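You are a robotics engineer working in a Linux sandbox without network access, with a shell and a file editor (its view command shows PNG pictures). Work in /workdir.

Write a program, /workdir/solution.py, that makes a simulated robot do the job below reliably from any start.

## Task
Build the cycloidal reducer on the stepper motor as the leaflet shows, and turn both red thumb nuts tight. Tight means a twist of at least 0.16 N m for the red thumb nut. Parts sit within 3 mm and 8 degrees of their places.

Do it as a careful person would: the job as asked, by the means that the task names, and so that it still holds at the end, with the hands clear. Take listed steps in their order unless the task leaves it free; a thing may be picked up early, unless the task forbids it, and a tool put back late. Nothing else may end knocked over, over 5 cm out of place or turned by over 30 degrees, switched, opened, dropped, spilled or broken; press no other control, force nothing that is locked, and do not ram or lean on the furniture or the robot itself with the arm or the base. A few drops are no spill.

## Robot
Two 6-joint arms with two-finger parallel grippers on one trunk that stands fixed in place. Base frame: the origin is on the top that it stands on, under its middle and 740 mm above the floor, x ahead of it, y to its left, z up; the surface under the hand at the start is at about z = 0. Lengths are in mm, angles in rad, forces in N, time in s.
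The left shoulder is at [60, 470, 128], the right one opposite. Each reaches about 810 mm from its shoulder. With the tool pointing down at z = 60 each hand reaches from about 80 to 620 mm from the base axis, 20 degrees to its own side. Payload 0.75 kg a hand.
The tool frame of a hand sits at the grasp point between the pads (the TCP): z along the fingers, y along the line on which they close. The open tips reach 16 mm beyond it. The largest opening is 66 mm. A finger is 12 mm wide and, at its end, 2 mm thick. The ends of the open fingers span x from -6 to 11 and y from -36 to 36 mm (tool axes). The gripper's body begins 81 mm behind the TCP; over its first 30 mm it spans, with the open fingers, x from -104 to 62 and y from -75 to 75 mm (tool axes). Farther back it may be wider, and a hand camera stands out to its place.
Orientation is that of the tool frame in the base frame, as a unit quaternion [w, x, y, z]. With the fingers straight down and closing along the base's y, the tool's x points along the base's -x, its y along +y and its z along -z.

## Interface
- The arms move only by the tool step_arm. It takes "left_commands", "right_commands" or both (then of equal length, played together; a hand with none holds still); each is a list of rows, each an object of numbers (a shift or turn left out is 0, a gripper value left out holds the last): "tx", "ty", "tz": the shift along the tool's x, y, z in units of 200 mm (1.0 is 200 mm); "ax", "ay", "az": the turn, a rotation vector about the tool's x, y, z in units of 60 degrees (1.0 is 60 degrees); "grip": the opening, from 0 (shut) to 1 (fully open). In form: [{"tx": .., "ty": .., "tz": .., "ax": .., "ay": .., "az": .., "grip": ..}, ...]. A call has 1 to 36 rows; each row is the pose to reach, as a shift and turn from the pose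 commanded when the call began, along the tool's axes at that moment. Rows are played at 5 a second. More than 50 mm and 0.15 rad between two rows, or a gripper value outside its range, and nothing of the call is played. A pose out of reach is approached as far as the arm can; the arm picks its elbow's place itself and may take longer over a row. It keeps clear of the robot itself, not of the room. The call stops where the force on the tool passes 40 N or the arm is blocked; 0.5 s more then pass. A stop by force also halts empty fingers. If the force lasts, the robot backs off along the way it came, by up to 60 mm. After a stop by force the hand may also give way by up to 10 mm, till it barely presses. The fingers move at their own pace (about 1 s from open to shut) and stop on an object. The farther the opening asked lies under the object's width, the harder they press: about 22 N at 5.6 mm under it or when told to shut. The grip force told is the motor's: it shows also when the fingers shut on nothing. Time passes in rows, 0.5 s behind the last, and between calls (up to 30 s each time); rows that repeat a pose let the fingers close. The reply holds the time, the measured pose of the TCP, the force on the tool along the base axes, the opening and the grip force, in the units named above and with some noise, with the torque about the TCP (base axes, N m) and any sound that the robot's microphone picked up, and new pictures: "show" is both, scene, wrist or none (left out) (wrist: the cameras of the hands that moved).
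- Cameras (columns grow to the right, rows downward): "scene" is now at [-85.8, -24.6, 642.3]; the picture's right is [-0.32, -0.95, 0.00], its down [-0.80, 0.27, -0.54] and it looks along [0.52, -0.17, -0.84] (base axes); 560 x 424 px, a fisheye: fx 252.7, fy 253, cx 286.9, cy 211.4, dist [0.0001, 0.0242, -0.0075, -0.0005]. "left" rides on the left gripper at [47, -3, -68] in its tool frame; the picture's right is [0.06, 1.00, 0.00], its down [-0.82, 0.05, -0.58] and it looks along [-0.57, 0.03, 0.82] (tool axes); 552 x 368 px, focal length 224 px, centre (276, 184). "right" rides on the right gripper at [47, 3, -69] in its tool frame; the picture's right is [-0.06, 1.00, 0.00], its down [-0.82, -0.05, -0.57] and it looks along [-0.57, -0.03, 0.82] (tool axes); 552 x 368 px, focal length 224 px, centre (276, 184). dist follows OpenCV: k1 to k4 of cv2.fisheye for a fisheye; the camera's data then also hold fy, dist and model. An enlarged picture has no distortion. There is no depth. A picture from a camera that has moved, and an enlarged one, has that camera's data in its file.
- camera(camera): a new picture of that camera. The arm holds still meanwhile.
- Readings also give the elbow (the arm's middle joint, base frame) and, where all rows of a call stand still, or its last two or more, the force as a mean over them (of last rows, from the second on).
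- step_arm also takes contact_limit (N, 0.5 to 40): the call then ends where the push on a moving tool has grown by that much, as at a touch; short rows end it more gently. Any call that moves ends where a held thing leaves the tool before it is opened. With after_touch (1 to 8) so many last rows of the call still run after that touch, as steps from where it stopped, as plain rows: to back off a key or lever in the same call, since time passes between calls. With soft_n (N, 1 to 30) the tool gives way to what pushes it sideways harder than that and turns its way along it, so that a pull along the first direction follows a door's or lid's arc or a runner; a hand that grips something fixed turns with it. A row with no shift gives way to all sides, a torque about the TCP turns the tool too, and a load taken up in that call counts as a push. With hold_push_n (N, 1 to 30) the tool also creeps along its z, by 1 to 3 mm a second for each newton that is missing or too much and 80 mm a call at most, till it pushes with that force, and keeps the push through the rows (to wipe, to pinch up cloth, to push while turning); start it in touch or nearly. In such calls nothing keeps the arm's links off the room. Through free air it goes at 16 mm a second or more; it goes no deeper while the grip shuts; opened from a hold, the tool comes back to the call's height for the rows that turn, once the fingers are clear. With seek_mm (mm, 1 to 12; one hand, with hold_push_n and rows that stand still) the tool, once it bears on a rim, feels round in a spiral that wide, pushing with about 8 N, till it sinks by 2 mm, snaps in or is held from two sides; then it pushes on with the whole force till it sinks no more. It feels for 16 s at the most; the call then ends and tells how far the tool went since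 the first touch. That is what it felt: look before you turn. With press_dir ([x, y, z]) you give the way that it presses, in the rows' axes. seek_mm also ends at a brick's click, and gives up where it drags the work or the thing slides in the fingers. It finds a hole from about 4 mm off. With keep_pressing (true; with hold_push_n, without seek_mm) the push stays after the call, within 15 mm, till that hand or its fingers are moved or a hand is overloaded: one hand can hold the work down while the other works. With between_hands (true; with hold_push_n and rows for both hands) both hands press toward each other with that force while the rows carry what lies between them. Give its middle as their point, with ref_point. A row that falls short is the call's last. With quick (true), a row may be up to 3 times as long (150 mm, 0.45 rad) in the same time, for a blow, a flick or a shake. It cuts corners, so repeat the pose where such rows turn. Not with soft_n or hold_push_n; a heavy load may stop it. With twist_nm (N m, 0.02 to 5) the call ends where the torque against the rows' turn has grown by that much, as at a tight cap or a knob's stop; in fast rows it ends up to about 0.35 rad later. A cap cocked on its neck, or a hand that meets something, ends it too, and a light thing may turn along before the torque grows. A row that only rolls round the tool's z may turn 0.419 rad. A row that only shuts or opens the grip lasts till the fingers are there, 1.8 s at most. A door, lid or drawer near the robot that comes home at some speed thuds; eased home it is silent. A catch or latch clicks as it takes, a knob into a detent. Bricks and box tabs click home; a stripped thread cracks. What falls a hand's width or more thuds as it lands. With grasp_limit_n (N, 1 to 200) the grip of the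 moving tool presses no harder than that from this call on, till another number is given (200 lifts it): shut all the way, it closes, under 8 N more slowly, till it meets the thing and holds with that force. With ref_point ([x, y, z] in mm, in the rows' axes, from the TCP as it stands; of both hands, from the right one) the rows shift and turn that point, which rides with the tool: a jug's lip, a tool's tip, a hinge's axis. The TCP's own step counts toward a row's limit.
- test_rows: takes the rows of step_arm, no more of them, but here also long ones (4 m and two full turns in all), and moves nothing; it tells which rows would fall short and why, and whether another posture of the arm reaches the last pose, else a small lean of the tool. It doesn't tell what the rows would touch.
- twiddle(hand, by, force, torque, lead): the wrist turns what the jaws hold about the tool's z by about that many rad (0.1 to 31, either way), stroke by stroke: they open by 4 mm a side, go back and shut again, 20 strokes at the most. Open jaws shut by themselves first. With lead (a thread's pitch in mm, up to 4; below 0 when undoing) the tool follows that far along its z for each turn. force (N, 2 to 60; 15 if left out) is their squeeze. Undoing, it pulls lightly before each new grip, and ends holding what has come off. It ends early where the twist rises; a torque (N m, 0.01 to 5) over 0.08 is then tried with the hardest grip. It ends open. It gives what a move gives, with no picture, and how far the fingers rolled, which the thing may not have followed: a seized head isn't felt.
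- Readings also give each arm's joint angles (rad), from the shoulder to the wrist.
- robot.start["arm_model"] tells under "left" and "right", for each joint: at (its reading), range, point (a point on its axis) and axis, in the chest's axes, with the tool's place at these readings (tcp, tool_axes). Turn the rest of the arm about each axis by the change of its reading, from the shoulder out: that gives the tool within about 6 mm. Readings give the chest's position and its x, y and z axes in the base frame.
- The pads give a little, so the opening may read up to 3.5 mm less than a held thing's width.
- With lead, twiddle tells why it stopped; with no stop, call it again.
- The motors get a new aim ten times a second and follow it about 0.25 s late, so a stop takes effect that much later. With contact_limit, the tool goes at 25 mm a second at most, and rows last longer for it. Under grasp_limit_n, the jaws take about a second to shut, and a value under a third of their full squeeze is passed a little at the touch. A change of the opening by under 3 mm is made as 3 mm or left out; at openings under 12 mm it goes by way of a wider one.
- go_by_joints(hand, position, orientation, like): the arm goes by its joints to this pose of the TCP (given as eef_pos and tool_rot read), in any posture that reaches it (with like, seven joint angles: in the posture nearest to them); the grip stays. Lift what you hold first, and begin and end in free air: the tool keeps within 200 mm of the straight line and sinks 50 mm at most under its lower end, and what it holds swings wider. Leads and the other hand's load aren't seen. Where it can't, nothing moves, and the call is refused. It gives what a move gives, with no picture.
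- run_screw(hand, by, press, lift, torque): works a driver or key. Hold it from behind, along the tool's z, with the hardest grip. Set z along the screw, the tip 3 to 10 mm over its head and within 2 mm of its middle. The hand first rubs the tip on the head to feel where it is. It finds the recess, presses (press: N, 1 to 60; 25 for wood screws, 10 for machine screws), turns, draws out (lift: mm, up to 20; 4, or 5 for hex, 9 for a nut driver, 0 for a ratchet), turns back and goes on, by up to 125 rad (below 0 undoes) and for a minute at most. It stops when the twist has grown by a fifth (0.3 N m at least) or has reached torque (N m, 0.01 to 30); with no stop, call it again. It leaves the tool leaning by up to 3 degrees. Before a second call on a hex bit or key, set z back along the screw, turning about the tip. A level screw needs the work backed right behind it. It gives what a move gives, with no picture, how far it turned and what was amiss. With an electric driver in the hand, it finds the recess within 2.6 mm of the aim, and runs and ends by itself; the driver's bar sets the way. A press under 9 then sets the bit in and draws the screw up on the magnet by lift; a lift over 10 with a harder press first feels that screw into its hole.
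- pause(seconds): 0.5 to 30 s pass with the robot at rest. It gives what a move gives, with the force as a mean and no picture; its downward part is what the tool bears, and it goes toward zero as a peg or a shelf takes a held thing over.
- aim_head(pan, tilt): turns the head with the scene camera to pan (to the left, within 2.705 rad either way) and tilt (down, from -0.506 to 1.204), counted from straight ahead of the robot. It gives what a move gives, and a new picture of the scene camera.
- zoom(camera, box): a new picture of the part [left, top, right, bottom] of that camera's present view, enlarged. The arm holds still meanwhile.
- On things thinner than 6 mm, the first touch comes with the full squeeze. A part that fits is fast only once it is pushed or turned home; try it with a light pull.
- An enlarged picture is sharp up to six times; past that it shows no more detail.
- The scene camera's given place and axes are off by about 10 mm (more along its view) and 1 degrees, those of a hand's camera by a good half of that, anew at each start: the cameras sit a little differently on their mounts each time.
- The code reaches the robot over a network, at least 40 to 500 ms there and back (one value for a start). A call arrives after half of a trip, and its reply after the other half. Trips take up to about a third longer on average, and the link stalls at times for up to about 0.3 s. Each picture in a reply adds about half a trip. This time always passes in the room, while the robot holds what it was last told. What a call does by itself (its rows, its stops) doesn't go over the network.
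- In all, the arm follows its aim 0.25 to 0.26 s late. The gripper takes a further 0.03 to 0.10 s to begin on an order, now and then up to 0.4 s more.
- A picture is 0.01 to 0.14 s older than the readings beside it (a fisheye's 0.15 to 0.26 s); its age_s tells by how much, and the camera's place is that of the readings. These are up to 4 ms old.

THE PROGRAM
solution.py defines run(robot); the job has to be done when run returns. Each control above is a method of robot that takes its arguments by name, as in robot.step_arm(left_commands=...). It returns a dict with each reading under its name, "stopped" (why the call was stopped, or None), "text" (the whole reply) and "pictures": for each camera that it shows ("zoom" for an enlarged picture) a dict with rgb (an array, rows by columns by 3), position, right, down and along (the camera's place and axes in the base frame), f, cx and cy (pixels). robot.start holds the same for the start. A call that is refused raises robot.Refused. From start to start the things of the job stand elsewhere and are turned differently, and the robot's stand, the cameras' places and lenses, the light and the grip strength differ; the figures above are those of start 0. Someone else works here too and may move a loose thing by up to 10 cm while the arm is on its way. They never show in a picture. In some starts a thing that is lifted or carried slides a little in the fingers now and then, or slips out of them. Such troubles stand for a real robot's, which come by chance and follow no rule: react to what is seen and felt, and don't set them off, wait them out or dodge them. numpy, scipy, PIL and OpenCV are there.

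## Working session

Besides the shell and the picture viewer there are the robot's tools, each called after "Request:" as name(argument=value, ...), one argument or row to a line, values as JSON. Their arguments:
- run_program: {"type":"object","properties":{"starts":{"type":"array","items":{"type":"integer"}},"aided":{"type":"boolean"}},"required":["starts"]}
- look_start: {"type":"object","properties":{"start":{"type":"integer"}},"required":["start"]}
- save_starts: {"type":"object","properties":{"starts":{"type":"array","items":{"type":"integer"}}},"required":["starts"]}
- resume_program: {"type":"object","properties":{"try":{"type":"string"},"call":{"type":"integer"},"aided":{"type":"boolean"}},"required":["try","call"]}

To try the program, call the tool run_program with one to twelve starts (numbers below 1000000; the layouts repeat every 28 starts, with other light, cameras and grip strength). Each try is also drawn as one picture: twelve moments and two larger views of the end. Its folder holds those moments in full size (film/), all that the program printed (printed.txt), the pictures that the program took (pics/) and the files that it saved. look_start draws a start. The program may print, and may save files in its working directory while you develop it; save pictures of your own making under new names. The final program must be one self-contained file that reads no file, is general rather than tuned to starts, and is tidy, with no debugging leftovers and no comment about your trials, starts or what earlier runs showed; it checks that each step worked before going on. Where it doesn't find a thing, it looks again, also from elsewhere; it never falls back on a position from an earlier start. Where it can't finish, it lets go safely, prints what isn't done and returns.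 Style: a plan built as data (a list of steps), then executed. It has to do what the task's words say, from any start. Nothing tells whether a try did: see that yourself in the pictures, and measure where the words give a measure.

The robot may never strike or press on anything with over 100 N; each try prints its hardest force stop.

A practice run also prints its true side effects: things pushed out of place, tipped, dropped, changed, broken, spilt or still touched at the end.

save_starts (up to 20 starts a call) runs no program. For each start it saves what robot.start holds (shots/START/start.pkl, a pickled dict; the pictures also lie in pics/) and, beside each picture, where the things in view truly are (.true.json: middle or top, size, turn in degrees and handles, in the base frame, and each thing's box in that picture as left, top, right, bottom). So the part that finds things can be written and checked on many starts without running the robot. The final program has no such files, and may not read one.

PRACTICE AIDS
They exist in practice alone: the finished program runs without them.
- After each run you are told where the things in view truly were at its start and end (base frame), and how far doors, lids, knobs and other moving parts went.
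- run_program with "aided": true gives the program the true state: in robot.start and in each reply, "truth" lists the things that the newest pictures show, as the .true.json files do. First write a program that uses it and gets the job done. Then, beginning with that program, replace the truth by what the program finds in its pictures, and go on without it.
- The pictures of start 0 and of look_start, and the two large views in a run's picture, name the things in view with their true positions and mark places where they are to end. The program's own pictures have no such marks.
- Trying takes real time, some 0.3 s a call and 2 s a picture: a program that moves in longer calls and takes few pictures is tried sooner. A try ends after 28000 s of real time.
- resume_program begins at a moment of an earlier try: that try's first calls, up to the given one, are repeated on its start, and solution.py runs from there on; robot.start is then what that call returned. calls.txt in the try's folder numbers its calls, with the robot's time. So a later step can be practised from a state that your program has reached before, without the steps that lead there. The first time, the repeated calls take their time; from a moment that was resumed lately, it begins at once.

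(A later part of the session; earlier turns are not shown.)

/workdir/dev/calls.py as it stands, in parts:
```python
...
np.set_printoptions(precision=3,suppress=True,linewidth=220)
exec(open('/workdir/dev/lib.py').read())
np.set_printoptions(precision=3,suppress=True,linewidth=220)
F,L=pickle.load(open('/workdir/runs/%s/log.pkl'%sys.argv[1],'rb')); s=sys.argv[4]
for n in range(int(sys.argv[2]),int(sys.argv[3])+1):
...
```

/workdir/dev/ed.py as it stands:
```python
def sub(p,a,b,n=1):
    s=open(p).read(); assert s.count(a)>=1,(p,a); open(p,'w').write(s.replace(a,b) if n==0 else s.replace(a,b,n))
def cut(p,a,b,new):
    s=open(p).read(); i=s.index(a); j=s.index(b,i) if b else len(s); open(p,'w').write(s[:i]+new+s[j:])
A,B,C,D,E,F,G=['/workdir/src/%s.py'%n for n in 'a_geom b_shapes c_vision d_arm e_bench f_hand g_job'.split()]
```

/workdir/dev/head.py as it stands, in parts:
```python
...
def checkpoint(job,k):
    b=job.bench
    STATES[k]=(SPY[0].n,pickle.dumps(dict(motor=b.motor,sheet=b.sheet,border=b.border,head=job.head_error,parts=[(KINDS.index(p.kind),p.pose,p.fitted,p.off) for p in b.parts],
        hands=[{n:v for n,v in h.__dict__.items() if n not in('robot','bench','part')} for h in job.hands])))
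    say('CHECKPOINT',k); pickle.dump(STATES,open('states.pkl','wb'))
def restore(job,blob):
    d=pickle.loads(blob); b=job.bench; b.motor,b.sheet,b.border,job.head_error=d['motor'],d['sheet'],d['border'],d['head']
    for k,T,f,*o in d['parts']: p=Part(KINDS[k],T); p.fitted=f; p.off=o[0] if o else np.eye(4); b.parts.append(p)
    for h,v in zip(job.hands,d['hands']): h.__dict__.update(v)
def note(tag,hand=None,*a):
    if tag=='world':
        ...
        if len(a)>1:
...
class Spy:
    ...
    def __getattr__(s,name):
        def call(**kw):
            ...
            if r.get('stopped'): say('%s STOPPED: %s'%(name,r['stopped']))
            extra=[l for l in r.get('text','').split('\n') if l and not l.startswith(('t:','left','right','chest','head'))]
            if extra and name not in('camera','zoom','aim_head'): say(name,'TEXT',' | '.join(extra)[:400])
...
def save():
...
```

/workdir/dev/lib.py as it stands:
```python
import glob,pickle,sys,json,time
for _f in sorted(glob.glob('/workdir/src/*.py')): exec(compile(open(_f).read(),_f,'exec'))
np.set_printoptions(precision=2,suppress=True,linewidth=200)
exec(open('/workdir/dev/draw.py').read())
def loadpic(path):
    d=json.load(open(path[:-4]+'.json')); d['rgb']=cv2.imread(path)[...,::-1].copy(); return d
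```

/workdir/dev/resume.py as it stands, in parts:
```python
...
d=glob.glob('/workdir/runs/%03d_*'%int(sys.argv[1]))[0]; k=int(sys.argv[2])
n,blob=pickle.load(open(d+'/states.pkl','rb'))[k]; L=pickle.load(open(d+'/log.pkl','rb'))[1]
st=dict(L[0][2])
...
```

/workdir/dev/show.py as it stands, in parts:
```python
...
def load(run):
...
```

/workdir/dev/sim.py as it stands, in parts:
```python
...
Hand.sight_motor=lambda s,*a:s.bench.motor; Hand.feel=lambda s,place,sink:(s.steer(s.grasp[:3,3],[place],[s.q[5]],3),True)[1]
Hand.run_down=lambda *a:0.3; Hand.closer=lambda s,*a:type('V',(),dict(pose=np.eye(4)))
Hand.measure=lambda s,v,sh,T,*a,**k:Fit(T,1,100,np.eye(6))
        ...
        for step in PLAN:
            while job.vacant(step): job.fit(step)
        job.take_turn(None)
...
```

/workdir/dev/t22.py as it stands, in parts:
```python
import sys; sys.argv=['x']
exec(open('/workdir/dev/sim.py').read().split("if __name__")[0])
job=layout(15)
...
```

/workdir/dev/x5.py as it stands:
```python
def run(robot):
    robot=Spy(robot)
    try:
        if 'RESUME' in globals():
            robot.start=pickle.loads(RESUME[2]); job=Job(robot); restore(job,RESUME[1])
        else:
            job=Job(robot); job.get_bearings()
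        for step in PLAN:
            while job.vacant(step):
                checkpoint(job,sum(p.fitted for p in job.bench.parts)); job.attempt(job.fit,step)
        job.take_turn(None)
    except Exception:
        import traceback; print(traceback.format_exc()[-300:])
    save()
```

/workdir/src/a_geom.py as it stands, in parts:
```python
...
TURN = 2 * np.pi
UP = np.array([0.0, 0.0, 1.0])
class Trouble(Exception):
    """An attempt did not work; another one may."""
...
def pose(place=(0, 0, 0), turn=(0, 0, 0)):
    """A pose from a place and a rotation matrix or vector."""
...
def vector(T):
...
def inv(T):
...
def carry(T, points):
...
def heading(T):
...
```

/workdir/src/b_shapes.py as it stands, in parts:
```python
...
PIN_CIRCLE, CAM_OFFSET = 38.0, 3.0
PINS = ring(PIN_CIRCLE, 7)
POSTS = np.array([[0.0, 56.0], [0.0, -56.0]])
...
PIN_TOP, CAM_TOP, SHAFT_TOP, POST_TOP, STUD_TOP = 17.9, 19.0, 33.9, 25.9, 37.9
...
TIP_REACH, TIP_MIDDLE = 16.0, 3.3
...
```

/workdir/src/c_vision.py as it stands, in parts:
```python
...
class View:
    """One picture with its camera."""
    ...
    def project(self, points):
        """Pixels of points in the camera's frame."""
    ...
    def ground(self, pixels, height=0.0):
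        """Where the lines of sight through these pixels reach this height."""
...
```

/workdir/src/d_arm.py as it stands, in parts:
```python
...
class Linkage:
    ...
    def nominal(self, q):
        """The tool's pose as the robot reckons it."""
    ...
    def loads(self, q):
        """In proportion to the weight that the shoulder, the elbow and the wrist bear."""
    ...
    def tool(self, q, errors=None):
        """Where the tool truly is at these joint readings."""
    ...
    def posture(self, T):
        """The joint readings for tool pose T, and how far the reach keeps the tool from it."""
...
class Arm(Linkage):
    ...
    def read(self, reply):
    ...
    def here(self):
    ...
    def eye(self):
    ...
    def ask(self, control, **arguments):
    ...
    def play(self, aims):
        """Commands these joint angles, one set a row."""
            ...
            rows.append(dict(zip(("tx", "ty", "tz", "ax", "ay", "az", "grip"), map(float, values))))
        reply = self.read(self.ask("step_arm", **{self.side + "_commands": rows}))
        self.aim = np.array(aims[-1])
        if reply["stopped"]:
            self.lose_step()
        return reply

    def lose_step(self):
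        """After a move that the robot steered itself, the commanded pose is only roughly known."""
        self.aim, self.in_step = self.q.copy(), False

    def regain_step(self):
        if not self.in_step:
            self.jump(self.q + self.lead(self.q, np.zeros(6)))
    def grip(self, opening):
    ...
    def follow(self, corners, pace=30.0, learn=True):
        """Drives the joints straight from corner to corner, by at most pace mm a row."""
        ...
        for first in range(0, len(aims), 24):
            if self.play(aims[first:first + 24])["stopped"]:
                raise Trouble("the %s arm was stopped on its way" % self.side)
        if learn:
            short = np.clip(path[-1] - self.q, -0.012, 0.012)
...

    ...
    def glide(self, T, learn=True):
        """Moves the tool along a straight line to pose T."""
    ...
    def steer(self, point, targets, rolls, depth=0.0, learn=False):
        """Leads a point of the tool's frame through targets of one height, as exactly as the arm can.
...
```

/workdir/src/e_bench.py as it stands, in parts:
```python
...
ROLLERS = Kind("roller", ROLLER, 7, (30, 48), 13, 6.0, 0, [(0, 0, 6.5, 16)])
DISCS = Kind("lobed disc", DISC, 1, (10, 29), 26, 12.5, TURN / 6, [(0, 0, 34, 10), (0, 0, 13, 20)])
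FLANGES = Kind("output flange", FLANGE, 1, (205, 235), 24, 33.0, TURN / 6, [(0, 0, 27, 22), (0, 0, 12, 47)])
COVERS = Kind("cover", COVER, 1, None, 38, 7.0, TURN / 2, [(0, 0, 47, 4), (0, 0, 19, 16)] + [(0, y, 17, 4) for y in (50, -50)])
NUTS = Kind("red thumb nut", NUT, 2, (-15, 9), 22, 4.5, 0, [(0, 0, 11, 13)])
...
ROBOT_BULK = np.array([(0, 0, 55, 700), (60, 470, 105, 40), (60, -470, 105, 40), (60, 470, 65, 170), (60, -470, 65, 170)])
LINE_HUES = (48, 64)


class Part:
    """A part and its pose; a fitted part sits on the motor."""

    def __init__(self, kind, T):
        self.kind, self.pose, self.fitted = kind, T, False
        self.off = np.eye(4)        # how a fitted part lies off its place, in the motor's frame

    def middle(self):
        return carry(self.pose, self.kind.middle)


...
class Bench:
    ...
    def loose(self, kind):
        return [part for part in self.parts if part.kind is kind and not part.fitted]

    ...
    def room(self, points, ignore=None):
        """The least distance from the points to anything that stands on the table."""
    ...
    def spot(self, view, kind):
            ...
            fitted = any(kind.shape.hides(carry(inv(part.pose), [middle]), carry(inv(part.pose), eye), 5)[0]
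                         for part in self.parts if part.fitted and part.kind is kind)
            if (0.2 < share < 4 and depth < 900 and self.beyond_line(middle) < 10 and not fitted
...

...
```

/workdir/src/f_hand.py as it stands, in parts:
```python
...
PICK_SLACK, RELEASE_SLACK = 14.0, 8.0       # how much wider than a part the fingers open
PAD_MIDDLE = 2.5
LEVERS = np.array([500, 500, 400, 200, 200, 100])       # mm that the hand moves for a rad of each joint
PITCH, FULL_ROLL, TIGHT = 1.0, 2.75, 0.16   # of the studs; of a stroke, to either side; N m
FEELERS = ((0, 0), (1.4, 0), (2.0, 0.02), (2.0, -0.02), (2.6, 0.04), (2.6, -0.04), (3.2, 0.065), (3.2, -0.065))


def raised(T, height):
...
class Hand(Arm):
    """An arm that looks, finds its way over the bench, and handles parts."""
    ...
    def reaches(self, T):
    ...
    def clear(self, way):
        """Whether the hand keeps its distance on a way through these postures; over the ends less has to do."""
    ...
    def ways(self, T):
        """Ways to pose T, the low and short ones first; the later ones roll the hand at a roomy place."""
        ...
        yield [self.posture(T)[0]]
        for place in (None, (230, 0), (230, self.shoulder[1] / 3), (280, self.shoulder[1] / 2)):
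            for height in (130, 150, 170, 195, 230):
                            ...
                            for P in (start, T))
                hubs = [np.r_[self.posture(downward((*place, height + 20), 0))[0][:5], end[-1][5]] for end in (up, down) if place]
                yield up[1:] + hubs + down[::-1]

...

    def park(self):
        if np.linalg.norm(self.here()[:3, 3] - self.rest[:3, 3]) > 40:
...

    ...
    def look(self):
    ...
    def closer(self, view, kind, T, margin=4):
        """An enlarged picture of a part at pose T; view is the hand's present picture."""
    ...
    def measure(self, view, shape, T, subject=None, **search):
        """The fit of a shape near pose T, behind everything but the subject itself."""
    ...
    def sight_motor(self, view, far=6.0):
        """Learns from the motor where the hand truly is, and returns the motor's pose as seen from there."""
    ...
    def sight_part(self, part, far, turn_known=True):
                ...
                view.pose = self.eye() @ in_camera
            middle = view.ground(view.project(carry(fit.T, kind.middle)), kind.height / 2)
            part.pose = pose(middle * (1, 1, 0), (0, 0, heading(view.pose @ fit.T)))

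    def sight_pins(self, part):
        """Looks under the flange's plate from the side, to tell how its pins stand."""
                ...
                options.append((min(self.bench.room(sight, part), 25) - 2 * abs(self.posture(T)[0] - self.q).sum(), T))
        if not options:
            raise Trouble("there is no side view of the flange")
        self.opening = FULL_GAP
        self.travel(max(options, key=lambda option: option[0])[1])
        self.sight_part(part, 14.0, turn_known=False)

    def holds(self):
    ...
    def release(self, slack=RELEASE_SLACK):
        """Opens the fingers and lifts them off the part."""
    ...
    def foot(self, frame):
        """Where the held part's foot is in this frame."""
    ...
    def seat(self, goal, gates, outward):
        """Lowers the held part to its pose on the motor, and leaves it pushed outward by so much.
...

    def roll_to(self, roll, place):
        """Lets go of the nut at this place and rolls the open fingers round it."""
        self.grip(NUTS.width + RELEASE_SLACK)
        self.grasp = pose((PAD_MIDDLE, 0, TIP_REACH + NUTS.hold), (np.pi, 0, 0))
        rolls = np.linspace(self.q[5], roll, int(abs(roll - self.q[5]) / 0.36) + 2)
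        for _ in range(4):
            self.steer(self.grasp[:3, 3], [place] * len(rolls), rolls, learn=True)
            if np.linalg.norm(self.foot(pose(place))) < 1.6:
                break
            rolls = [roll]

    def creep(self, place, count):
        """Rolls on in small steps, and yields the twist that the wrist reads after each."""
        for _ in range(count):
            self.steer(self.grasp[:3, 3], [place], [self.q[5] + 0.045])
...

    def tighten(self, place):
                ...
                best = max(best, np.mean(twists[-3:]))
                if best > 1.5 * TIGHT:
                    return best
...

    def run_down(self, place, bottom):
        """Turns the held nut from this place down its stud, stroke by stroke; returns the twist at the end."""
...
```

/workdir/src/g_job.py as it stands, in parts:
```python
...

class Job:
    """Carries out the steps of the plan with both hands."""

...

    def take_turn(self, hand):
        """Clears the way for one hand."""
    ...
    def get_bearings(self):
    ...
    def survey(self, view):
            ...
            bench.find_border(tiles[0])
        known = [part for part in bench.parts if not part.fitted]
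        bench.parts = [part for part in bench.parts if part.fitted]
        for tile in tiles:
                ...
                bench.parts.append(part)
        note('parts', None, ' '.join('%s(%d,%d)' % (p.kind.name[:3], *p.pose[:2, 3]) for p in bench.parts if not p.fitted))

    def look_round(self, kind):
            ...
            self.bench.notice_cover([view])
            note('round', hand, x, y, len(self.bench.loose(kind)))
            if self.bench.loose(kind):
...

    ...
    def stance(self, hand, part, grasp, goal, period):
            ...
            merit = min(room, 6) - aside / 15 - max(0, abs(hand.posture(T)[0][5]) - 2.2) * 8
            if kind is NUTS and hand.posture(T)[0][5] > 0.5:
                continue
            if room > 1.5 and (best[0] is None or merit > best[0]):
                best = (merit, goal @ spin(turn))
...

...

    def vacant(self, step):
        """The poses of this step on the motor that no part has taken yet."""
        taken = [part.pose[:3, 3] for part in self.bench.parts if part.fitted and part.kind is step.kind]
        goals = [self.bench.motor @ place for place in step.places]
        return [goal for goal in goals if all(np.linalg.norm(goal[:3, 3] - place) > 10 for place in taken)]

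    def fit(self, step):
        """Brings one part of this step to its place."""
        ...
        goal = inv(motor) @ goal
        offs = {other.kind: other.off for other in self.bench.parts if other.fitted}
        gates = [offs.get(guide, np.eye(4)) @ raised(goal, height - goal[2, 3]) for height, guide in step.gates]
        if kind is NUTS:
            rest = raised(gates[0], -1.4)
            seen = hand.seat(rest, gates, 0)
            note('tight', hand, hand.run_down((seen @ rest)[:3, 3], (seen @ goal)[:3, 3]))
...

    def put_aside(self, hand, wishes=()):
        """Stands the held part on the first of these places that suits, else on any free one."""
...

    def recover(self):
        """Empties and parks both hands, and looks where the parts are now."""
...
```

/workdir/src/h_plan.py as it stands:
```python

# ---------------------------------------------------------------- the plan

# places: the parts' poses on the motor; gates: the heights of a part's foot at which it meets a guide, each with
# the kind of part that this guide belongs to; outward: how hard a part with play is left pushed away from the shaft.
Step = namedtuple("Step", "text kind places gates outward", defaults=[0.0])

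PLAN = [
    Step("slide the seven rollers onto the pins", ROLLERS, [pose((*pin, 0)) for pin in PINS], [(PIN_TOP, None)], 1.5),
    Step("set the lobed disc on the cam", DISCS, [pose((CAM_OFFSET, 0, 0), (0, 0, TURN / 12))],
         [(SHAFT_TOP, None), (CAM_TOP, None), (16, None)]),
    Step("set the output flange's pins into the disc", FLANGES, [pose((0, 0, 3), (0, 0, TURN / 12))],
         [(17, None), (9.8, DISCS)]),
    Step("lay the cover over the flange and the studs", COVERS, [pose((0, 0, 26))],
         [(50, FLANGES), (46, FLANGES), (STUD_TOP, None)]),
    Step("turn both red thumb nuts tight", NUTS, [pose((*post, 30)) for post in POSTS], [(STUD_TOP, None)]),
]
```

```bash
cd /workdir && cat > dev/t24.py <<'E'
exec(open('/workdir/dev/lib.py').read())
def note(*a): pass
d='/workdir/runs/025_start5'; n,blob=pickle.load(open(d+'/states.pkl','rb'))[8]; L=pickle.load(open(d+'/log.pkl','rb'))[1]
class R: start=L[0][2]; Refused=KeyError
job=Job(R); s=open('/workdir/dev/head.py').read(); exec(s[s.index('def restore'):s.index('def note')]); restore(job,blob)
h=job.hands[1]; part=job.bench.loose(FLANGES)[0]
def travel(s,T):
    print(s.side,'from',s.here()[:3,3],s.q.round(2),'to',T[:3,3],s.posture(T))
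    body=s.body()
    for way in list(s.ways(T))[::3]:
        out=[]
        for a,b in zip([s.q]+way,way):
            out.append(min((round(float(s.bench.room(carry(s.tool(q),body),s.part)),1),s.tool(q)[:3,3].round().tolist()) for q in np.linspace(a,b,20)))
        print(s.clear(way),min(out),[o[0] for o in out])
    sys.exit()
Hand.travel=travel
h.sight_pins(part)
E
python3 dev/t24.py
```

```text
right from [351.01 -80.54 112.72] [0.95 0.44 1.34 0.   1.36 1.56] to [  32.97 -199.04  104.91] (array([ 1.9 ,  0.13,  1.95, -0.25,  1.6 ,  2.74]), np.float64(0.0))
False (-32.5, [71.0, -153.0, 102.0]) [-32.5]
False (-32.5, [71.0, -153.0, 167.0]) [16.0, 21.9, 36.9, -32.5, 20.6, 20.6, 20.6]
False (-44.2, [91.0, -88.0, 135.0]) [16.0, 17.9, 19.9, 18.2, 65.8, -44.2, 20.6, 20.6, 20.6]
False (-44.8, [91.0, -86.0, 203.0]) [16.0, 26.2, 53.6, 81.0, 88.6, -44.8, 20.5, 20.5, 20.5]
False (-7.7, [57.0, -186.0, 149.0]) [16.0, 19.9, 24.0, 36.0, 71.6, -7.7, 20.6, 20.6, 20.6]
False (-7.8, [58.0, -186.0, 229.0]) [16.0, 37.8, 76.9, 116.0, 136.1, -7.8, 20.3, 20.3, 20.3]
False (-3.7, [57.0, -193.0, 169.0]) [16.0, 21.9, 36.9, 56.0, 80.1, -3.7, 20.6, 20.6, 20.6]
```

```bash
cd /workdir && python3 - <<'E'
import pickle,re
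for d in ('025_start5','025_start1'):
    F,L=pickle.load(open('runs/%s/log.pkl'%d,'rb'))
    print(d,[ (n,[(t['centre'],t['yaw']) for t in (L[n][2].get('truth') or []) if t['name'].startswith('red')]) for n in (len(L)-12,len(L)-8)])
    out=[]
    for l in open('runs/%s/log.txt'%d):
        w=l.split()
        if len(w)>3 and w[2] in('twist','tight') or (len(w)>6 and w[2]=='stroke' and float(w[6])<0.45):
            n=int(w[0][1:-1]); t=[t for t in (L[n][2].get('truth') or []) if t['name'].startswith('red') and t['centre'][2]>60]
            out.append('%s%s@%s/g%s%s'%(w[2][0],w[3][:4],w[4] if w[2]!='tight' else '',w[-1],[x['yaw'] for x in t] or ''))
    print(' '.join(out))
E
```

```text
025_start5 [(779, [([330.0, -136.0, 97.0], 149.0), ([330.0, -24.0, 97.0], -179.0)]), (783, [([330.0, -136.0, 97.0], 148.0), ([330.0, -24.0, 97.0], -179.0)])]
t0.07@-1.24/g30.1[-175.0] t0.06@-1.19/g30.1[-175.0] t0.10@-1.15/g30.1[-175.0] t0.08@-1.10/g30.1[-175.0] t0.06@-1.06/g30.1[-175.0] t0.10@-1.01/g30.1[-175.0] t0.26@-0.95/g20.2[-176.0] t0.28@-0.91/g20.2[-178.0] t0.27@-0.87/g20.2[-178.0] t0.31@-0.83/g20.5[-179.0] t0.25@-0.78/g20.8[-179.0] t0.20@-0.68/g21.1[-179.0] t0.17@-0.64/g21.4[-179.0] t0.14@-0.59/g21.4[-179.0] t0.13@-0.55/g21.4[-179.0] t0.09@-0.51/g21.4[-179.0] t0.13@-0.41/g21.1[-179.0] t0.06@-0.36/g21.1[-179.0] t0.05@-0.32/g20.8[-179.0] t0.03@-0.27/g20.5[-179.0] t0.00@-0.23/g20.2[-179.0] t0.20@/g20.2[-179.0] t0.10@1.24/g30.1[150.0, -179.0] t0.09@1.28/g30.1[150.0, -179.0] t0.11@1.32/g30.1[150.0, -179.0] t0.06@1.36/g30.1[150.0, -179.0] t0.08@1.41/g30.1[150.0, -179.0] t0.13@1.45/g30.1[150.0, -179.0] t0.06@1.54/g21.4[150.0, -179.0] t0.06@1.58/g21.1[150.0, -179.0] t0.06@1.63/g21.1[150.0, -179.0] t0.07@1.67/g20.8[150.0, -179.0] t0.07@1.71/g20.5[150.0, -179.0] t0.13@1.80/g19.8[150.0,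 -179.0] t0.25@1.84/g19.8[150.0, -179.0] t0.30@1.88/g20.2[150.0, -179.0] t0.33@1.91/g20.2[149.0, -179.0] t0.27@1.95/g20.5[149.0, -179.0] t0.26@2.06/g21.1[149.0, -179.0] t0.24@2.10/g21.1[148.0, -179.0] t0.21@2.14/g21.4[148.0, -179.0] t0.23@2.18/g21.4[148.0, -179.0] t0.20@2.22/g21.4[148.0, -179.0] t0.20@/g21.4[148.0, -179.0]
025_start1 [(699, [([330.0, -36.0, 97.0], -47.0), ([330.0, 76.0, 97.0], 66.0)]), (703, [([330.0, -36.0, 97.0], -47.0), ([330.0, 76.0, 97.0], 65.0)])]
t0.10@-2.25/g30.2[-43.0] t0.12@-2.20/g30.2[-43.0] t0.02@-2.15/g30.2[-43.0] t0.09@-2.11/g30.2[-43.0] t0.07@-2.05/g30.2[-43.0] t0.09@-2.00/g30.2[-43.0] t0.09@-1.95/g20.8[-43.0] t0.08@-1.90/g20.5[-43.0] t0.04@-1.85/g20.3[-43.0] t0.11@-1.81/g20.0[-43.0] t0.21@-1.77/g20.0[-43.0] t0.35@-1.71/g20.0[-44.0] t0.31@-1.67/g20.3[-45.0] t0.27@-1.63/g20.3[-45.0] t0.32@-1.58/g20.8[-46.0] t0.26@-1.54/g20.8[-46.0] t0.28@-1.43/g21.3[-46.0] t0.21@-1.39/g21.3[-46.0] t0.27@-1.35/g21.3[-47.0] t0.22@-1.30/g21.3[-47.0] t0.21@-1.26/g21.3[-47.0] t0.23@/g21.3[-47.0] t0.10@-2.25/g30.2[-47.0, 65.0] t0.14@-2.20/g30.2[-47.0, 65.0] t0.07@-2.15/g30.2[-47.0, 65.0] t0.11@-2.10/g30.2[-47.0, 65.0] t0.10@-2.05/g30.2[-47.0, 65.0] t0.14@-2.00/g30.2[-47.0, 65.0] t0.06@-1.95/g20.8[-47.0, 65.0] t0.12@-1.90/g20.8[-47.0, 66.0] t0.08@-1.85/g20.3[-47.0, 66.0] t0.13@-1.81/g20.0[-47.0, 66.0] t0.22@-1.77/g20.0[-47.0, 65.0] t0.33@-1.70/g20.0[-47.0, 64.0] t0.37@-1.66/g20.0[-47.0, 62.0] t0.39@-1.62/g20.0[-47.0, 60.0] t0.25@/g20.0[-47.0, 60.0]
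```

```bash
cd /workdir && cat > dev/moves.py <<'E'
# moves.py RUN.. : when parts on the table jumped while not near a hand (aided runs)
import sys,glob,pickle,numpy as np
N=('roller','lobed disc','output flange','cover','red thumb nut')
for r in sys.argv[1:]:
  for d in sorted(glob.glob('/workdir/runs/%03d_*'%int(r))):
    try: L=pickle.load(open(d+'/log.pkl','rb'))[1]
    except Exception: continue
    prev=None; hands={}
    for n,(name,kw,rep) in enumerate(L):
        for s in('left','right'):
            if s+'_eef_pos' in rep: hands[s]=np.array(rep[s+'_eef_pos'])
        T=[t for t in rep.get('truth') or [] if t['name'] in N]
        if prev is not None and name in('step_arm','go_by_joints','pause'):
            for t in T:
                c=np.array(t['centre']); same=[np.array(p['centre']) for p in prev if p['name']==t['name']]
                if len(same)!=sum(x['name']==t['name'] for x in T): continue
                gone=[p for p in same if min(np.linalg.norm(p-np.array(x['centre'])) for x in T if x['name']==t['name'])>2.5]
                if gone and min(np.linalg.norm(c-p) for p in same)>2.5 and min(np.linalg.norm(c-h) for h in hands.values())>42:
                    print(d[-12:],n,t['name'],gone[0],'->',c,'tilt',t.get('tilt'),'hand',min(hands.values(),key=lambda h:np.linalg.norm(h-gone[0])).round(),'t',rep['t'])
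        prev=T
E
python3 dev/moves.py 23 24 25
```

```text
s/024_start1 115 roller [145. 110.   8.] -> [177. 203.   8.] tilt 0 hand [149. 106.  60.] t 145.3
s/024_start2 113 roller [212. 190.   8.] -> [150. 157.   8.] tilt 0 hand [209. 186.  63.] t 162.3
s/025_start1 330 cover [ 265. -256.    8.] -> [ 215. -275.    8.] tilt 0 hand [ 258. -244.   62.] t 393.2
s/025_start1 332 cover [ 208. -278.    8.] -> [ 191. -284.    8.] tilt 0 hand [ 258. -244.   62.] t 394.9
```

```bash
cd /workdir && grep -h -B4 -A3 TROUBLE runs/024_*/log.txt runs/025_start[15]/log.txt | grep -E "TROUBLE|world|choice|relay|part " | sed -E 's/ sd \[[^]]*\]//; s/ +/ /g; s/\[ /[/g' | cut -c1-130; python3 - <<'E'
import pickle
L=pickle.load(open('/workdir/runs/025_start1/log.pkl','rb'))[1]
for n in range(328,337): print(n,L[n][0],L[n][2].get('t'),L[n][2].get('right_eef_pos'),[(t['centre'],t['yaw']) for t in L[n][2].get('truth') or [] if t['name']=='cover'])
L=pickle.load(open('/workdir/runs/025_start5/log.pkl','rb'))[1]
for n in range(53,59): print(n,L[n][0],L[n][2].get('t'),L[n][2].get('right_eef_pos'),[t['centre'][:2] for t in L[n][2].get('truth') or [] if t['name']=='roller'])
E
```

```text
[113] l choice roller [147.54 108.79] 4.974188368183839 F [-0.3 -0.5 -4.6] gap 20.8
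[116] l part 0.24 54 f223 d [-5.35 -14.52 -0.14] [-0. -0.01 -0. ] 
[116] TROUBLE the roller is not where it was
[123] world cov(265,-256,8/0) lob(207,243,10/0) out(332,113,24/0) red(245,59,7/0) red(452,-272,7/0) rol(177,203,8/0) rol(286,-74,8
[123] r choice roller [287.12 -75.07] 0.7853981633974483 F [0.2 0.2 -0.2] gap 66.0
[210] TROUBLE no roller can be reached
[217] world cov(265,-256,8/0) lob(207,243,10/0) out(332,113,24/0) red(245,59,7/0) red(452,-272,7/0) rol(295,36,68/0) rol(296,4,68/
[217] TROUBLE no roller can be reached
[222] world cov(265,-256,8/0) lob(207,243,10/0) out(332,113,24/0) red(245,59,7/0) red(452,-272,7/0) rol(295,36,68/0) rol(296,4,68/
[222] TROUBLE no roller can be reached
[227] world cov(265,-256,8/0) lob(207,243,10/0) out(332,113,24/0) red(245,59,7/0) red(452,-272,7/0) rol(295,36,68/0) rol(296,4,68/
[33] r part 0.89 203 f223 d [-0.02 1.83 -2.3 ] [-0.08 -0.09 -0. ] 
[34] r part 0.74 167 f1341 d [0.1 -0.13 -0.16] [-0.34 -0.27 0. ] 
[39] TROUBLE the right hand finds no clear way
[112] l choice roller [218.95 185.8 ] 5.235987755982989 F [0.3 -0.8 -4.3] gap 21.4
[114] l part 0.24 54 f223 d [1.99 -9.2 4.13] [0. 0. -0.] 
[114] TROUBLE the roller is not where it was
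[121] world cov(302,-280,8/0) lob(307,85,10/0) out(178,12,24/0) red(286,-141,7/0) red(332,-142,7/0) rol(102,167,8/0) rol(109,-39,8
[121] l choice roller [110.33 162.34] 4.4505895925855405 F [-0.6 -1. -4.3] gap 27.4
[652] r choice red thumb nut [119.69 1.45] 0.5235987755982988 F [-0.7 0.2 -4.3] gap 35.8
[652] TROUBLE the right hand finds no clear way
[660] world cov(281,-29,94/0) lob(283,-30,70/0) out(280,-30,87/0) red(110,7,7/0) red(280,26,97/0) rol(245,-47,68/0) rol(246,-14,68
[660] r choice red thumb nut [120.75 1.56] 5.759586531581287 F [5.5 1.8 5.2] gap 35.8
[328] r relay cover [264.63 -255.13] 0.748350901624726 0.0 [180. -90.] F [5. 2.8 3.4] gap 21.3
[331] r part 0.16 76 f223 d [10.22 -8.55 -0.96] [-0.01 -0.03 54.89] T:c-68/0
[331] TROUBLE the cover is not where it was
[338] world cov(191,-284,8/0) lob(333,21,70/0) out(330,20,87/0) red(245,59,7/0) red(452,-272,7/0) rol(295,4,68/0) rol(295,36,68/0)
[338] r relay cover [191.68 -284.06] 0.7954445789902174 -0.15 [180. -90.] F [0.6 0.4 -3.4] gap 52.3
[54] r choice roller [280.87 -175.91] 1.0471975511965976 F [-0.1 -0.4 -4.7] gap 21.1
[56] r part 0.05 11 f223 d [-1.54 -9.74 1.26] [-0. -0. 0.] 
[56] TROUBLE the roller is not where it was
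[63] world cov(277,-299,8/0) lob(434,-202,10/0) out(68,-251,24/0) red(154,-55,7/0) red(342,19,7/0) rol(192,-153,8/0) rol(242,-97,8
[63] r choice roller [206.23 -150.21] 1.0471975511965976 F [-0.5 1. -5.1] gap 26.9
[338] r relay output flange [78.89 -244.95] 1.439896632895322 -0.3 [225. 15.] F [-0.5 0.7 -3.7] gap 34.2
[338] TROUBLE the right hand finds no clear way
[345] world cov(277,-299,8/0) lob(334,-79,70/0) out(68,-251,24/0) red(154,-55,7/0) red(342,19,7/0) rol(296,-97,68/0) rol(296,-64,6
[345] r relay output flange [78.88 -244.95] 1.439896632895322 -0.3 [225. 15.] F [4.7 2.5 3.6] gap 34.2
328 zoom None None [([265.0, -256.0, 8.0], -69.0)]
329 step_arm 390.6 [284.7, -403.8, 268.5] [([265.0, -256.0, 8.0], -69.0)]
330 step_arm 393.2 [258.3, -244.0, 62.2] [([215.0, -275.0, 8.0], -68.0)]
331 camera None None [([208.0, -278.0, 8.0], -68.0)]
332 step_arm 394.9 [258.1, -244.2, 62.0] [([191.0, -284.0, 8.0], -66.0)]
333 step_arm 395.9 [257.9, -244.2, 61.8] [([191.0, -284.0, 8.0], -66.0)]
334 step_arm 397.4 [260.1, -242.5, 108.9] [([191.0, -284.0, 8.0], -66.0)]
335 step_arm 399.8 [288.2, -404.5, 270.9] [([191.0, -284.0, 8.0], -66.0)]
336 camera None None [([191.0, -284.0, 8.0], -66.0)]
53 camera None None [[368.0, -80.0], [300.0, 38.0], [423.0, 23.0], [242.0, -97.0], [402.0, 115.0]]
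54 zoom None None [[368.0, -80.0], [300.0, 38.0], [423.0, 23.0], [242.0, -97.0], [402.0, 115.0]]
55 step_arm 84.9 [268.1, -178.4, 61.1] [[368.0, -80.0], [300.0, 38.0], [423.0, 23.0], [242.0, -97.0], [402.0, 115.0]]
56 camera None None [[368.0, -80.0], [192.0, -153.0], [300.0, 38.0], [423.0, 23.0], [242.0, -97.0], [402.0, 115.0]]
57 step_arm 86.4 [267.9, -178.5, 60.8] [[368.0, -80.0], [192.0, -153.0], [300.0, 38.0], [423.0, 23.0], [242.0, -97.0], [402.0, 115.0]]
58 step_arm 87.5 [267.8, -178.7, 60.6] [[368.0, -80.0], [192.0, -153.0], [300.0, 38.0], [423.0, 23.0], [242.0, -97.0], [402.0, 115.0]]
```

```bash
cd /workdir && cp -r src /tmp/src_025 && cat > /tmp/e.py <<'E'
exec(open('dev/ed.py').read())
H='/workdir/src/h_plan.py'
# ---- arm
sub(D,'''            if self.play(aims[first:first + 24])["stopped"]:
                raise Trouble("the %s arm was stopped on its way" % self.side)
''','''            stopped = self.play(aims[first:first + 24])["stopped"]
            behind = self.nominal(path[min(first + 24, len(path) - 1)]) - self.nominal(self.q)
            if stopped or np.linalg.norm(behind[:2, 3]) > 15:
                self.lose_step()
                raise Trouble("the %s arm was held up on its way" % self.side)
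''')
sub(D,'''        if reply["stopped"]:
            self.lose_step()
        return reply

    def lose_step(self):
        """After a move that the robot steered itself, the commanded pose is only roughly known."""
        self.aim, self.in_step = self.q.copy(), False

    def regain_step(self):
''','''        self.in_step = not reply["stopped"]
        return reply

    def regain_step(self):
        """After a stop the commanded pose is only roughly known; this sets it to where the arm is."""
''')
sub(D,'''            stopped = self.play(aims[first:first + 24])["stopped"]
''','''            self.play(aims[first:first + 24])
''')
sub(D,'''            if stopped or np.linalg.norm(behind[:2, 3]) > 15:
                self.lose_step()
''','''            if not self.in_step or np.linalg.norm(behind[:2, 3]) > 15:
                self.in_step = False
''')
sub(D,'''        reply = self.read(self.ask("step_arm", **{self.side + "_commands": rows}))
        self.aim = np.array(aims[-1])
        self.in_step = not reply["stopped"]
        return reply
''','''        reply = self.read(self.ask("step_arm", **{self.side + "_commands": rows}))
        self.aim, self.in_step = np.array(aims[-1]), self.in_step and not reply["stopped"]
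''')
# ---- bench
cut(E,'class Part:','    def middle','''class Part:
    """A part, its pose, and the stage that it has reached."""

    def __init__(self, kind, T):
        self.kind, self.pose, self.stage = kind, T, LOOSE
        self.off = np.eye(4)        # how a fitted part lies off its place, in the motor's frame

''')
sub(E,'LINE_HUES = (48, 64)\n','LINE_HUES = (48, 64)\nLOOSE, FITTED, TIGHTENED = range(3)\n')
sub(E,'part.kind is kind and not part.fitted]','part.kind is kind and part.stage == LOOSE]')
sub(E,'if part.fitted and part.kind is kind)','if part.stage > LOOSE and part.kind is kind)')
# ---- hand
sub(F,'''PITCH, FULL_ROLL, TIGHT = 1.0, 2.75, 0.16   # of the studs; of a stroke, to either side; N m
''','''PITCH, FULL_ROLL, TIGHT = 1.0, 2.75, 0.16   # of the studs; of a stroke, to either side; N m
NUT_GRASP = pose((PAD_MIDDLE, 0, TIP_REACH + 5.5), (np.pi, 0, 0))
''')
sub(F,'''(280, self.shoulder[1] / 2)):''','''(280, self.shoulder[1] / 2), self.rest[:2, 3]):''')
sub(F,'''for end in (up, down) if place]''','''for end in (up, down)
                        if place is not None]''')
cut(F,'    def travel(','    def park','''    def travel(self, *poses):
        """Goes to the first of these poses to which a way is clear, or as near as the arm reaches."""
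        self.regain_step()
        way = next((way for T in poses for way in self.ways(T) if self.clear(way)), None)
        if way is None:
            raise Trouble("the %s hand finds no clear way" % self.side)
        self.follow(way, pace=22.0 if self.part else 35.0)

''')
sub(F,'''        self.travel(max(options, key=lambda option: option[0])[1])
''','''        self.travel(*(T for _, T in sorted(options, key=lambda option: -option[0])))
''')
sub(F,'''        if not options:
            raise Trouble("there is no side view of the flange")
''','')
sub(F,'''            middle = view.ground(view.project(carry(fit.T, kind.middle)), kind.height / 2)
            part.pose = pose(middle * (1, 1, 0), (0, 0, heading(view.pose @ fit.T)))
''','''            level = 0.7 * (view.pose @ fit.T)[2, 3] if zoomed else 0
            middle = view.ground(view.project(carry(fit.T, kind.middle)), level + kind.height / 2)
            part.pose = pose(middle - kind.middle, (0, 0, heading(view.pose @ fit.T)))
''')
cut(F,'    def roll_to(','    def creep','''    def roll_to(self, roll, place):
        """Lets go of the nut at this place, lifts the fingers, rolls them and lowers them round it again."""
        self.grip(NUTS.width + RELEASE_SLACK)
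        self.grasp = NUT_GRASP
        rolls = np.linspace(self.q[5], roll, int(abs(roll - self.q[5]) / 0.36) + 2)
        self.steer(self.grasp[:3, 3], [place + 7 * UP] * len(rolls), rolls, learn=True)
        for tolerance in (1.5, 1.5, 1.8, 2.2, 2.8):
            self.steer(self.grasp[:3, 3], [place], [roll], learn=True)
            note('regrip', self, self.foot(pose(place)))
            if np.linalg.norm(self.foot(pose(place))) < tolerance:
                return
        raise Trouble("the %s hand does not settle round the nut" % self.side)

''')
sub(F,'''                if best > 1.5 * TIGHT:''','''                if best > 1.6 * TIGHT:''')
cut(F,'    def run_down(',None,'''    def stroke(self, place, bottom):
        """Rolls the held nut on from this place till the wrist's range ends or the nut resists.

        Returns its new place, and whether it resisted.
        """
        for _ in range(30):
            if not self.holds():
                raise Trouble("the nut has left the %s hand" % self.side)
            near, gap = place[2] < bottom + 0.8, self.gap
            rolls = np.linspace(self.q[5], min(self.q[5] + (0.25 if near else 0.7), FULL_ROLL), 3)[1:]
            place = place - (rolls[-1] - self.q[5]) * PITCH / TURN * UP
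            self.steer(self.grasp[:3, 3], [place] * 2, rolls, 0.7)
            pushed = np.hypot(*self.foot(pose(place))[:2]) > 2.8
            resists = self.twist > 0.25 or (near and (pushed or abs(self.gap - gap) > 0.45))
            note('stroke', self, '%.2f %.2f left %.2f' % (self.twist, self.q[5], place[2] - bottom), self.foot(pose(place)))
            if resists or pushed or self.q[5] > FULL_ROLL - 0.1:
                break
        return place, resists

    def run_down(self, place, bottom):
        """Turns the nut at this place down its stud to the height bottom, and tight; returns the best twist."""
        twists = [0]
        for _ in range(25):
            resists = twists[-1] > 0.6 * TIGHT
            if not resists:
                self.roll_to(-FULL_ROLL, place)
                self.grip(0)
                place, resists = self.stroke(place, bottom)
            if resists:
                twists.append(self.tighten(place))
                note('round', self, twists[-1])
            if twists[-1] > 1.5 * TIGHT or sum(twist > 0.6 * TIGHT for twist in twists) == 3 or place[2] < bottom - 1.5:
                break
        return max(twists)

    def inspect(self, part, goal, far=3.0):
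        """Measures how a part sits near pose goal on the motor.

        Returns the motor's pose as seen from here and the part's pose on it, which is None if it is not there.
        """
        kind, view = part.kind, self.look()
        motor = self.sight_motor(view)
        view = self.closer(view, kind, motor @ goal)
        fit = self.measure(view, kind.shape, motor @ goal, part, far=(far, far, far + 2),
                           spread=(2, 2, 3, 0.02, 0.02, 1e-4 if kind is FLANGES else 0.05))
        note('check', self, fit, view, kind.shape, motor @ goal)
        return motor, inv(motor) @ view.pose @ fit.T if fit.share > 0.5 else None

    def confirm(self, part, goal, slack):
        """Makes sure, if need be by a second look from higher up, that a part sits at most slack above pose goal."""
        for rise in (0, 20):
            if rise:
                self.glide(raised(self.here(), rise))
            lies = self.inspect(part, goal)[1]
            miss = None if lies is None else vector(inv(goal) @ lies)
            if lies is not None and np.hypot(*miss[:2]) < 2.5 and miss[2] < slack and np.linalg.norm(miss[3:]) < 0.12:
                return lies
        raise Trouble("the %s is not in its place" % part.kind.name)
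''')
# ---- job
sub(G,'for part in bench.parts if not part.fitted]','for part in bench.parts if part.stage == LOOSE]')
sub(G,'for part in bench.parts if part.fitted]','for part in bench.parts if part.stage > LOOSE]')
sub(G,'for p in bench.parts if not p.fitted))','for p in bench.parts if not p.stage))')
sub(G,"note('round', hand","note('lookround', hand")
sub(G,'''            if kind is NUTS and hand.posture(T)[0][5] > 0.5:
                continue
''','''            if kind is NUTS:
                merit -= 3 * max(hand.posture(T)[0][5] + 1, 0)
''')
cut(G,'    def vacant(','    def fit(','''    def vacant(self, step):
        """The poses of this step on the motor at which it is not done yet."""
        taken = [part.pose[:2, 3] for part in self.bench.parts if part.stage >= step.stage and part.kind is step.kind]
        goals = [self.bench.motor @ place for place in step.places]
        return [goal for goal in goals if all(np.linalg.norm(goal[:2, 3] - place) > 10 for place in taken)]

''')
cut(G,"        offs = {other","    def put_aside",'''        offs = {other.kind: other.off for other in self.bench.parts if other.stage > LOOSE}
        gates = [offs.get(guide, np.eye(4)) @ raised(goal, height - goal[2, 3]) for height, guide in step.gates]
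        seen = hand.seat(goal, gates, step.outward)
        if kind is NUTS:
            part.stage = FITTED
            hand.stroke((seen @ goal)[:3, 3], 0)
        hand.release()
        part.pose, part.stage = motor @ goal, LOOSE
        lies = hand.confirm(part, goal, 2.2)
        note('radial', hand, '%.2f' % (np.hypot(*lies[:2, 3]) - np.hypot(*goal[:2, 3])))
        part.off = pose((*carry(lies, (0, 0, kind.height))[:2], goal[2, 3]), (0, 0, heading(lies))) @ inv(goal)
        part.stage = FITTED

    def tighten(self, step):
        """Turns one of the nuts on the studs down to its place, and tight."""
        motor, options = self.bench.motor, []
        for hand in self.hands:
            for goal in self.vacant(step):
                nut = min(self.bench.parts, key=lambda part: np.linalg.norm(part.pose[:3, 3] - goal[:3, 3]))
                T = self.stance(hand, nut, NUT_GRASP, raised(goal, 7), 0)[1]
                if T is not None:
                    options.append((np.linalg.norm(T[:3, 3] - hand.shoulder), hand, nut, inv(motor) @ goal, T))
        if not options:
            raise Trouble("no hand reaches the nut")
        _, hand, nut, goal, T = min(options, key=lambda option: option[0])
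        note('choice', hand, 'turn')
        self.take_turn(hand)
        hand.opening = NUTS.width + RELEASE_SLACK
        for height, far in ((28, 6.0), (12, 5.0)):
            hand.travel(raised(T, height) @ inv(NUT_GRASP))
            seen, lies = hand.inspect(nut, raised(goal, 3.5), far)
        if lies is None or np.linalg.norm(lies[:2, 3] - goal[:2, 3]) > 2:
            self.bench.parts.remove(nut)
            raise Trouble("the nut is not on its stud")
        hand.part = nut
        twist = hand.run_down(carry(seen, (*goal[:2, 3], lies[2, 3])), (seen @ goal)[2, 3])
        note('tight', hand, twist)
        hand.release()
        nut.pose = motor @ goal
        hand.confirm(nut, goal, 1.0)
        if twist < TIGHT:
            raise Trouble("the nut took only %.2f N m" % twist)
        nut.stage = TIGHTENED

''')
cut(G,'    def recover(',None,'''    def let_go(self):
        """Empties and parks both hands."""
        for hand in sorted(self.hands, key=lambda hand: hand.here()[2, 3]):
            hand.regain_step()
            if hand.part and hand.part.stage > LOOSE:
                hand.part = None
            elif not hand.holds():
                self.bench.parts = [part for part in self.bench.parts if part is not hand.part]
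                hand.part = None
            if not hand.part and hand.opening == 0:
                hand.grip(hand.gap + RELEASE_SLACK)
            if hand.here()[2, 3] < 150:
                hand.glide(raised(hand.here(), min(150 - hand.here()[2, 3], 45)), learn=False)
            if hand.part:
                self.put_aside(hand)
            hand.park()

    def recover(self):
        """Clears the hands away and looks where the parts are now."""
        self.let_go()
        view = View(self.robot.camera(camera="scene")["pictures"]["scene"])
        view.pose = self.head_error @ view.given
        self.survey(view)
        note('world')

    def advance(self, step):
        """Does a step at one more of its places, and tries again after trouble; tells whether that worked."""
        for attempt in range(ATTEMPTS):
            try:
                if attempt:
                    self.recover()
                step.action(self, step)
                return True
            except Trouble as trouble:
                note('TROUBLE', None, trouble)
                self.trouble = trouble
        return False
''')
sub(G,'''class Job:''','''ATTEMPTS = 6


class Job:''')
open(H,'w').write('''

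# ---------------------------------------------------------------- the plan

# The action brings parts of this kind to this stage at these places on the motor.  gates: the heights of a part's
# foot at which it meets a guide, each with the kind of part that the guide belongs to; outward: how far a part
# with play is pushed away from the shaft.
Step = namedtuple("Step", "text action stage kind places gates outward", defaults=[(), 0.0])

PLAN = [
    Step("slide the seven rollers onto the pins", Job.fit, FITTED, ROLLERS,
         [pose((*pin, 0)) for pin in PINS], [(PIN_TOP, None)], 1.5),
    Step("set the lobed disc on the cam", Job.fit, FITTED, DISCS,
         [pose((CAM_OFFSET, 0, 0), (0, 0, TURN / 12))], [(SHAFT_TOP, None), (CAM_TOP, None), (16, None)]),
    Step("set the output flange's pins into the disc", Job.fit, FITTED, FLANGES,
         [pose((0, 0, 3), (0, 0, TURN / 12))], [(17, None), (9.8, DISCS)]),
    Step("lay the cover over the flange and the studs", Job.fit, FITTED, COVERS,
         [pose((0, 0, 26))], [(50, FLANGES), (46, FLANGES), (STUD_TOP, None)]),
    Step("start both red thumb nuts on the studs", Job.fit, FITTED, NUTS,
         [pose((*post, STUD_TOP - 1.4)) for post in POSTS], [(STUD_TOP, None)]),
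    Step("turn both red thumb nuts tight", Job.tighten, TIGHTENED, NUTS,
         [pose((*post, 30)) for post in POSTS]),
]
''')
sub('dev/head.py','p.pose,p.fitted,p.off','p.pose,p.stage,p.off'); sub('dev/head.py','p.fitted=f','p.stage=int(f)')
sub('dev/head.py',"l.startswith(('t:',","l.startswith(('t:','stops so far',")
open('dev/x5.py','w').write('''def run(robot):
    robot=Spy(robot)
    try:
        if 'RESUME' in globals():
            robot.start=pickle.loads(RESUME[2]); job=Job(robot); restore(job,RESUME[1])
        else:
            job=Job(robot); job.get_bearings()
        for step in PLAN:
            while job.vacant(step):
                checkpoint(job,sum(p.stage for p in job.bench.parts))
                if not job.advance(step): print('gave up',step.text,job.trouble); job.let_go(); return save()
        job.let_go()
    except Exception:
        import traceback; print(traceback.format_exc()[-400:])
    save()
''')
sub('dev/sim.py','job.fit(step)','step.action(job,step)')
sub('dev/sim.py','Hand.run_down=lambda *a:0.3;','Hand.run_down=lambda *a:0.3; Hand.stroke=lambda *a:0;')
E
python3 /tmp/e.py && python3 dev/sim.py 0 6 && python3 build.py dev/head.py dev/x5.py && sed -n '/def follow/,/def lead/p' src/d_arm.py
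```

```text
0 ok4; 1 ok2; 2 ok6; 3 ok6; 4 ok2; 5 ok3;     def follow(self, corners, pace=30.0, learn=True):
        """Drives the joints straight from corner to corner, by at most pace mm a row."""
        path = [self.q]
        for corner in corners:
            probes = [self.nominal(q) for q in np.linspace(path[-1], corner, 5)]
            steps = [inv(a) @ b for a, b in zip(probes, probes[1:])]
            count = max(max(np.linalg.norm(step[:3, 3]) / pace, np.linalg.norm(rotvec(step)) / 0.125) for step in steps)
            path += list(np.linspace(path[-1], corner, int(4 * count) + 2)[1:])
        path = np.array(path)
        aims, senses = [self.aim], np.zeros(6)
        for before, q in zip(path, path[1:]):
            senses = np.where(abs(q - before) > 1e-4, np.sign(q - before), senses) * (np.ptp(path, axis=0) > 0.0011)
            aims.append(np.where((senses == 0) & STICKY, aims[-1], q + self.lead(q, senses)))
        aims = aims[1:] + aims[-1:] * (2 if len(aims) > 5 else 1)
        for first in range(0, len(aims), 24):
            self.play(aims[first:first + 24])
            behind = self.nominal(path[min(first + 24, len(path) - 1)]) - self.nominal(self.q)
            if not self.in_step or np.linalg.norm(behind[:2, 3]) > 15:
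                self.in_step = False
                raise Trouble("the %s arm was held up on its way" % self.side)
        if learn:
            short = np.clip(path[-1] - self.q, -0.012, 0.012)
            stuck = abs(self.q - path[0]) < 0.0025
            for row, sense in enumerate((-1, 1)):
                self.leads[row] += short * np.where(STICKY, (senses == sense) * np.where(stuck, 0.7, 0.35), 0.15)

    def lead(self, q, senses):
```

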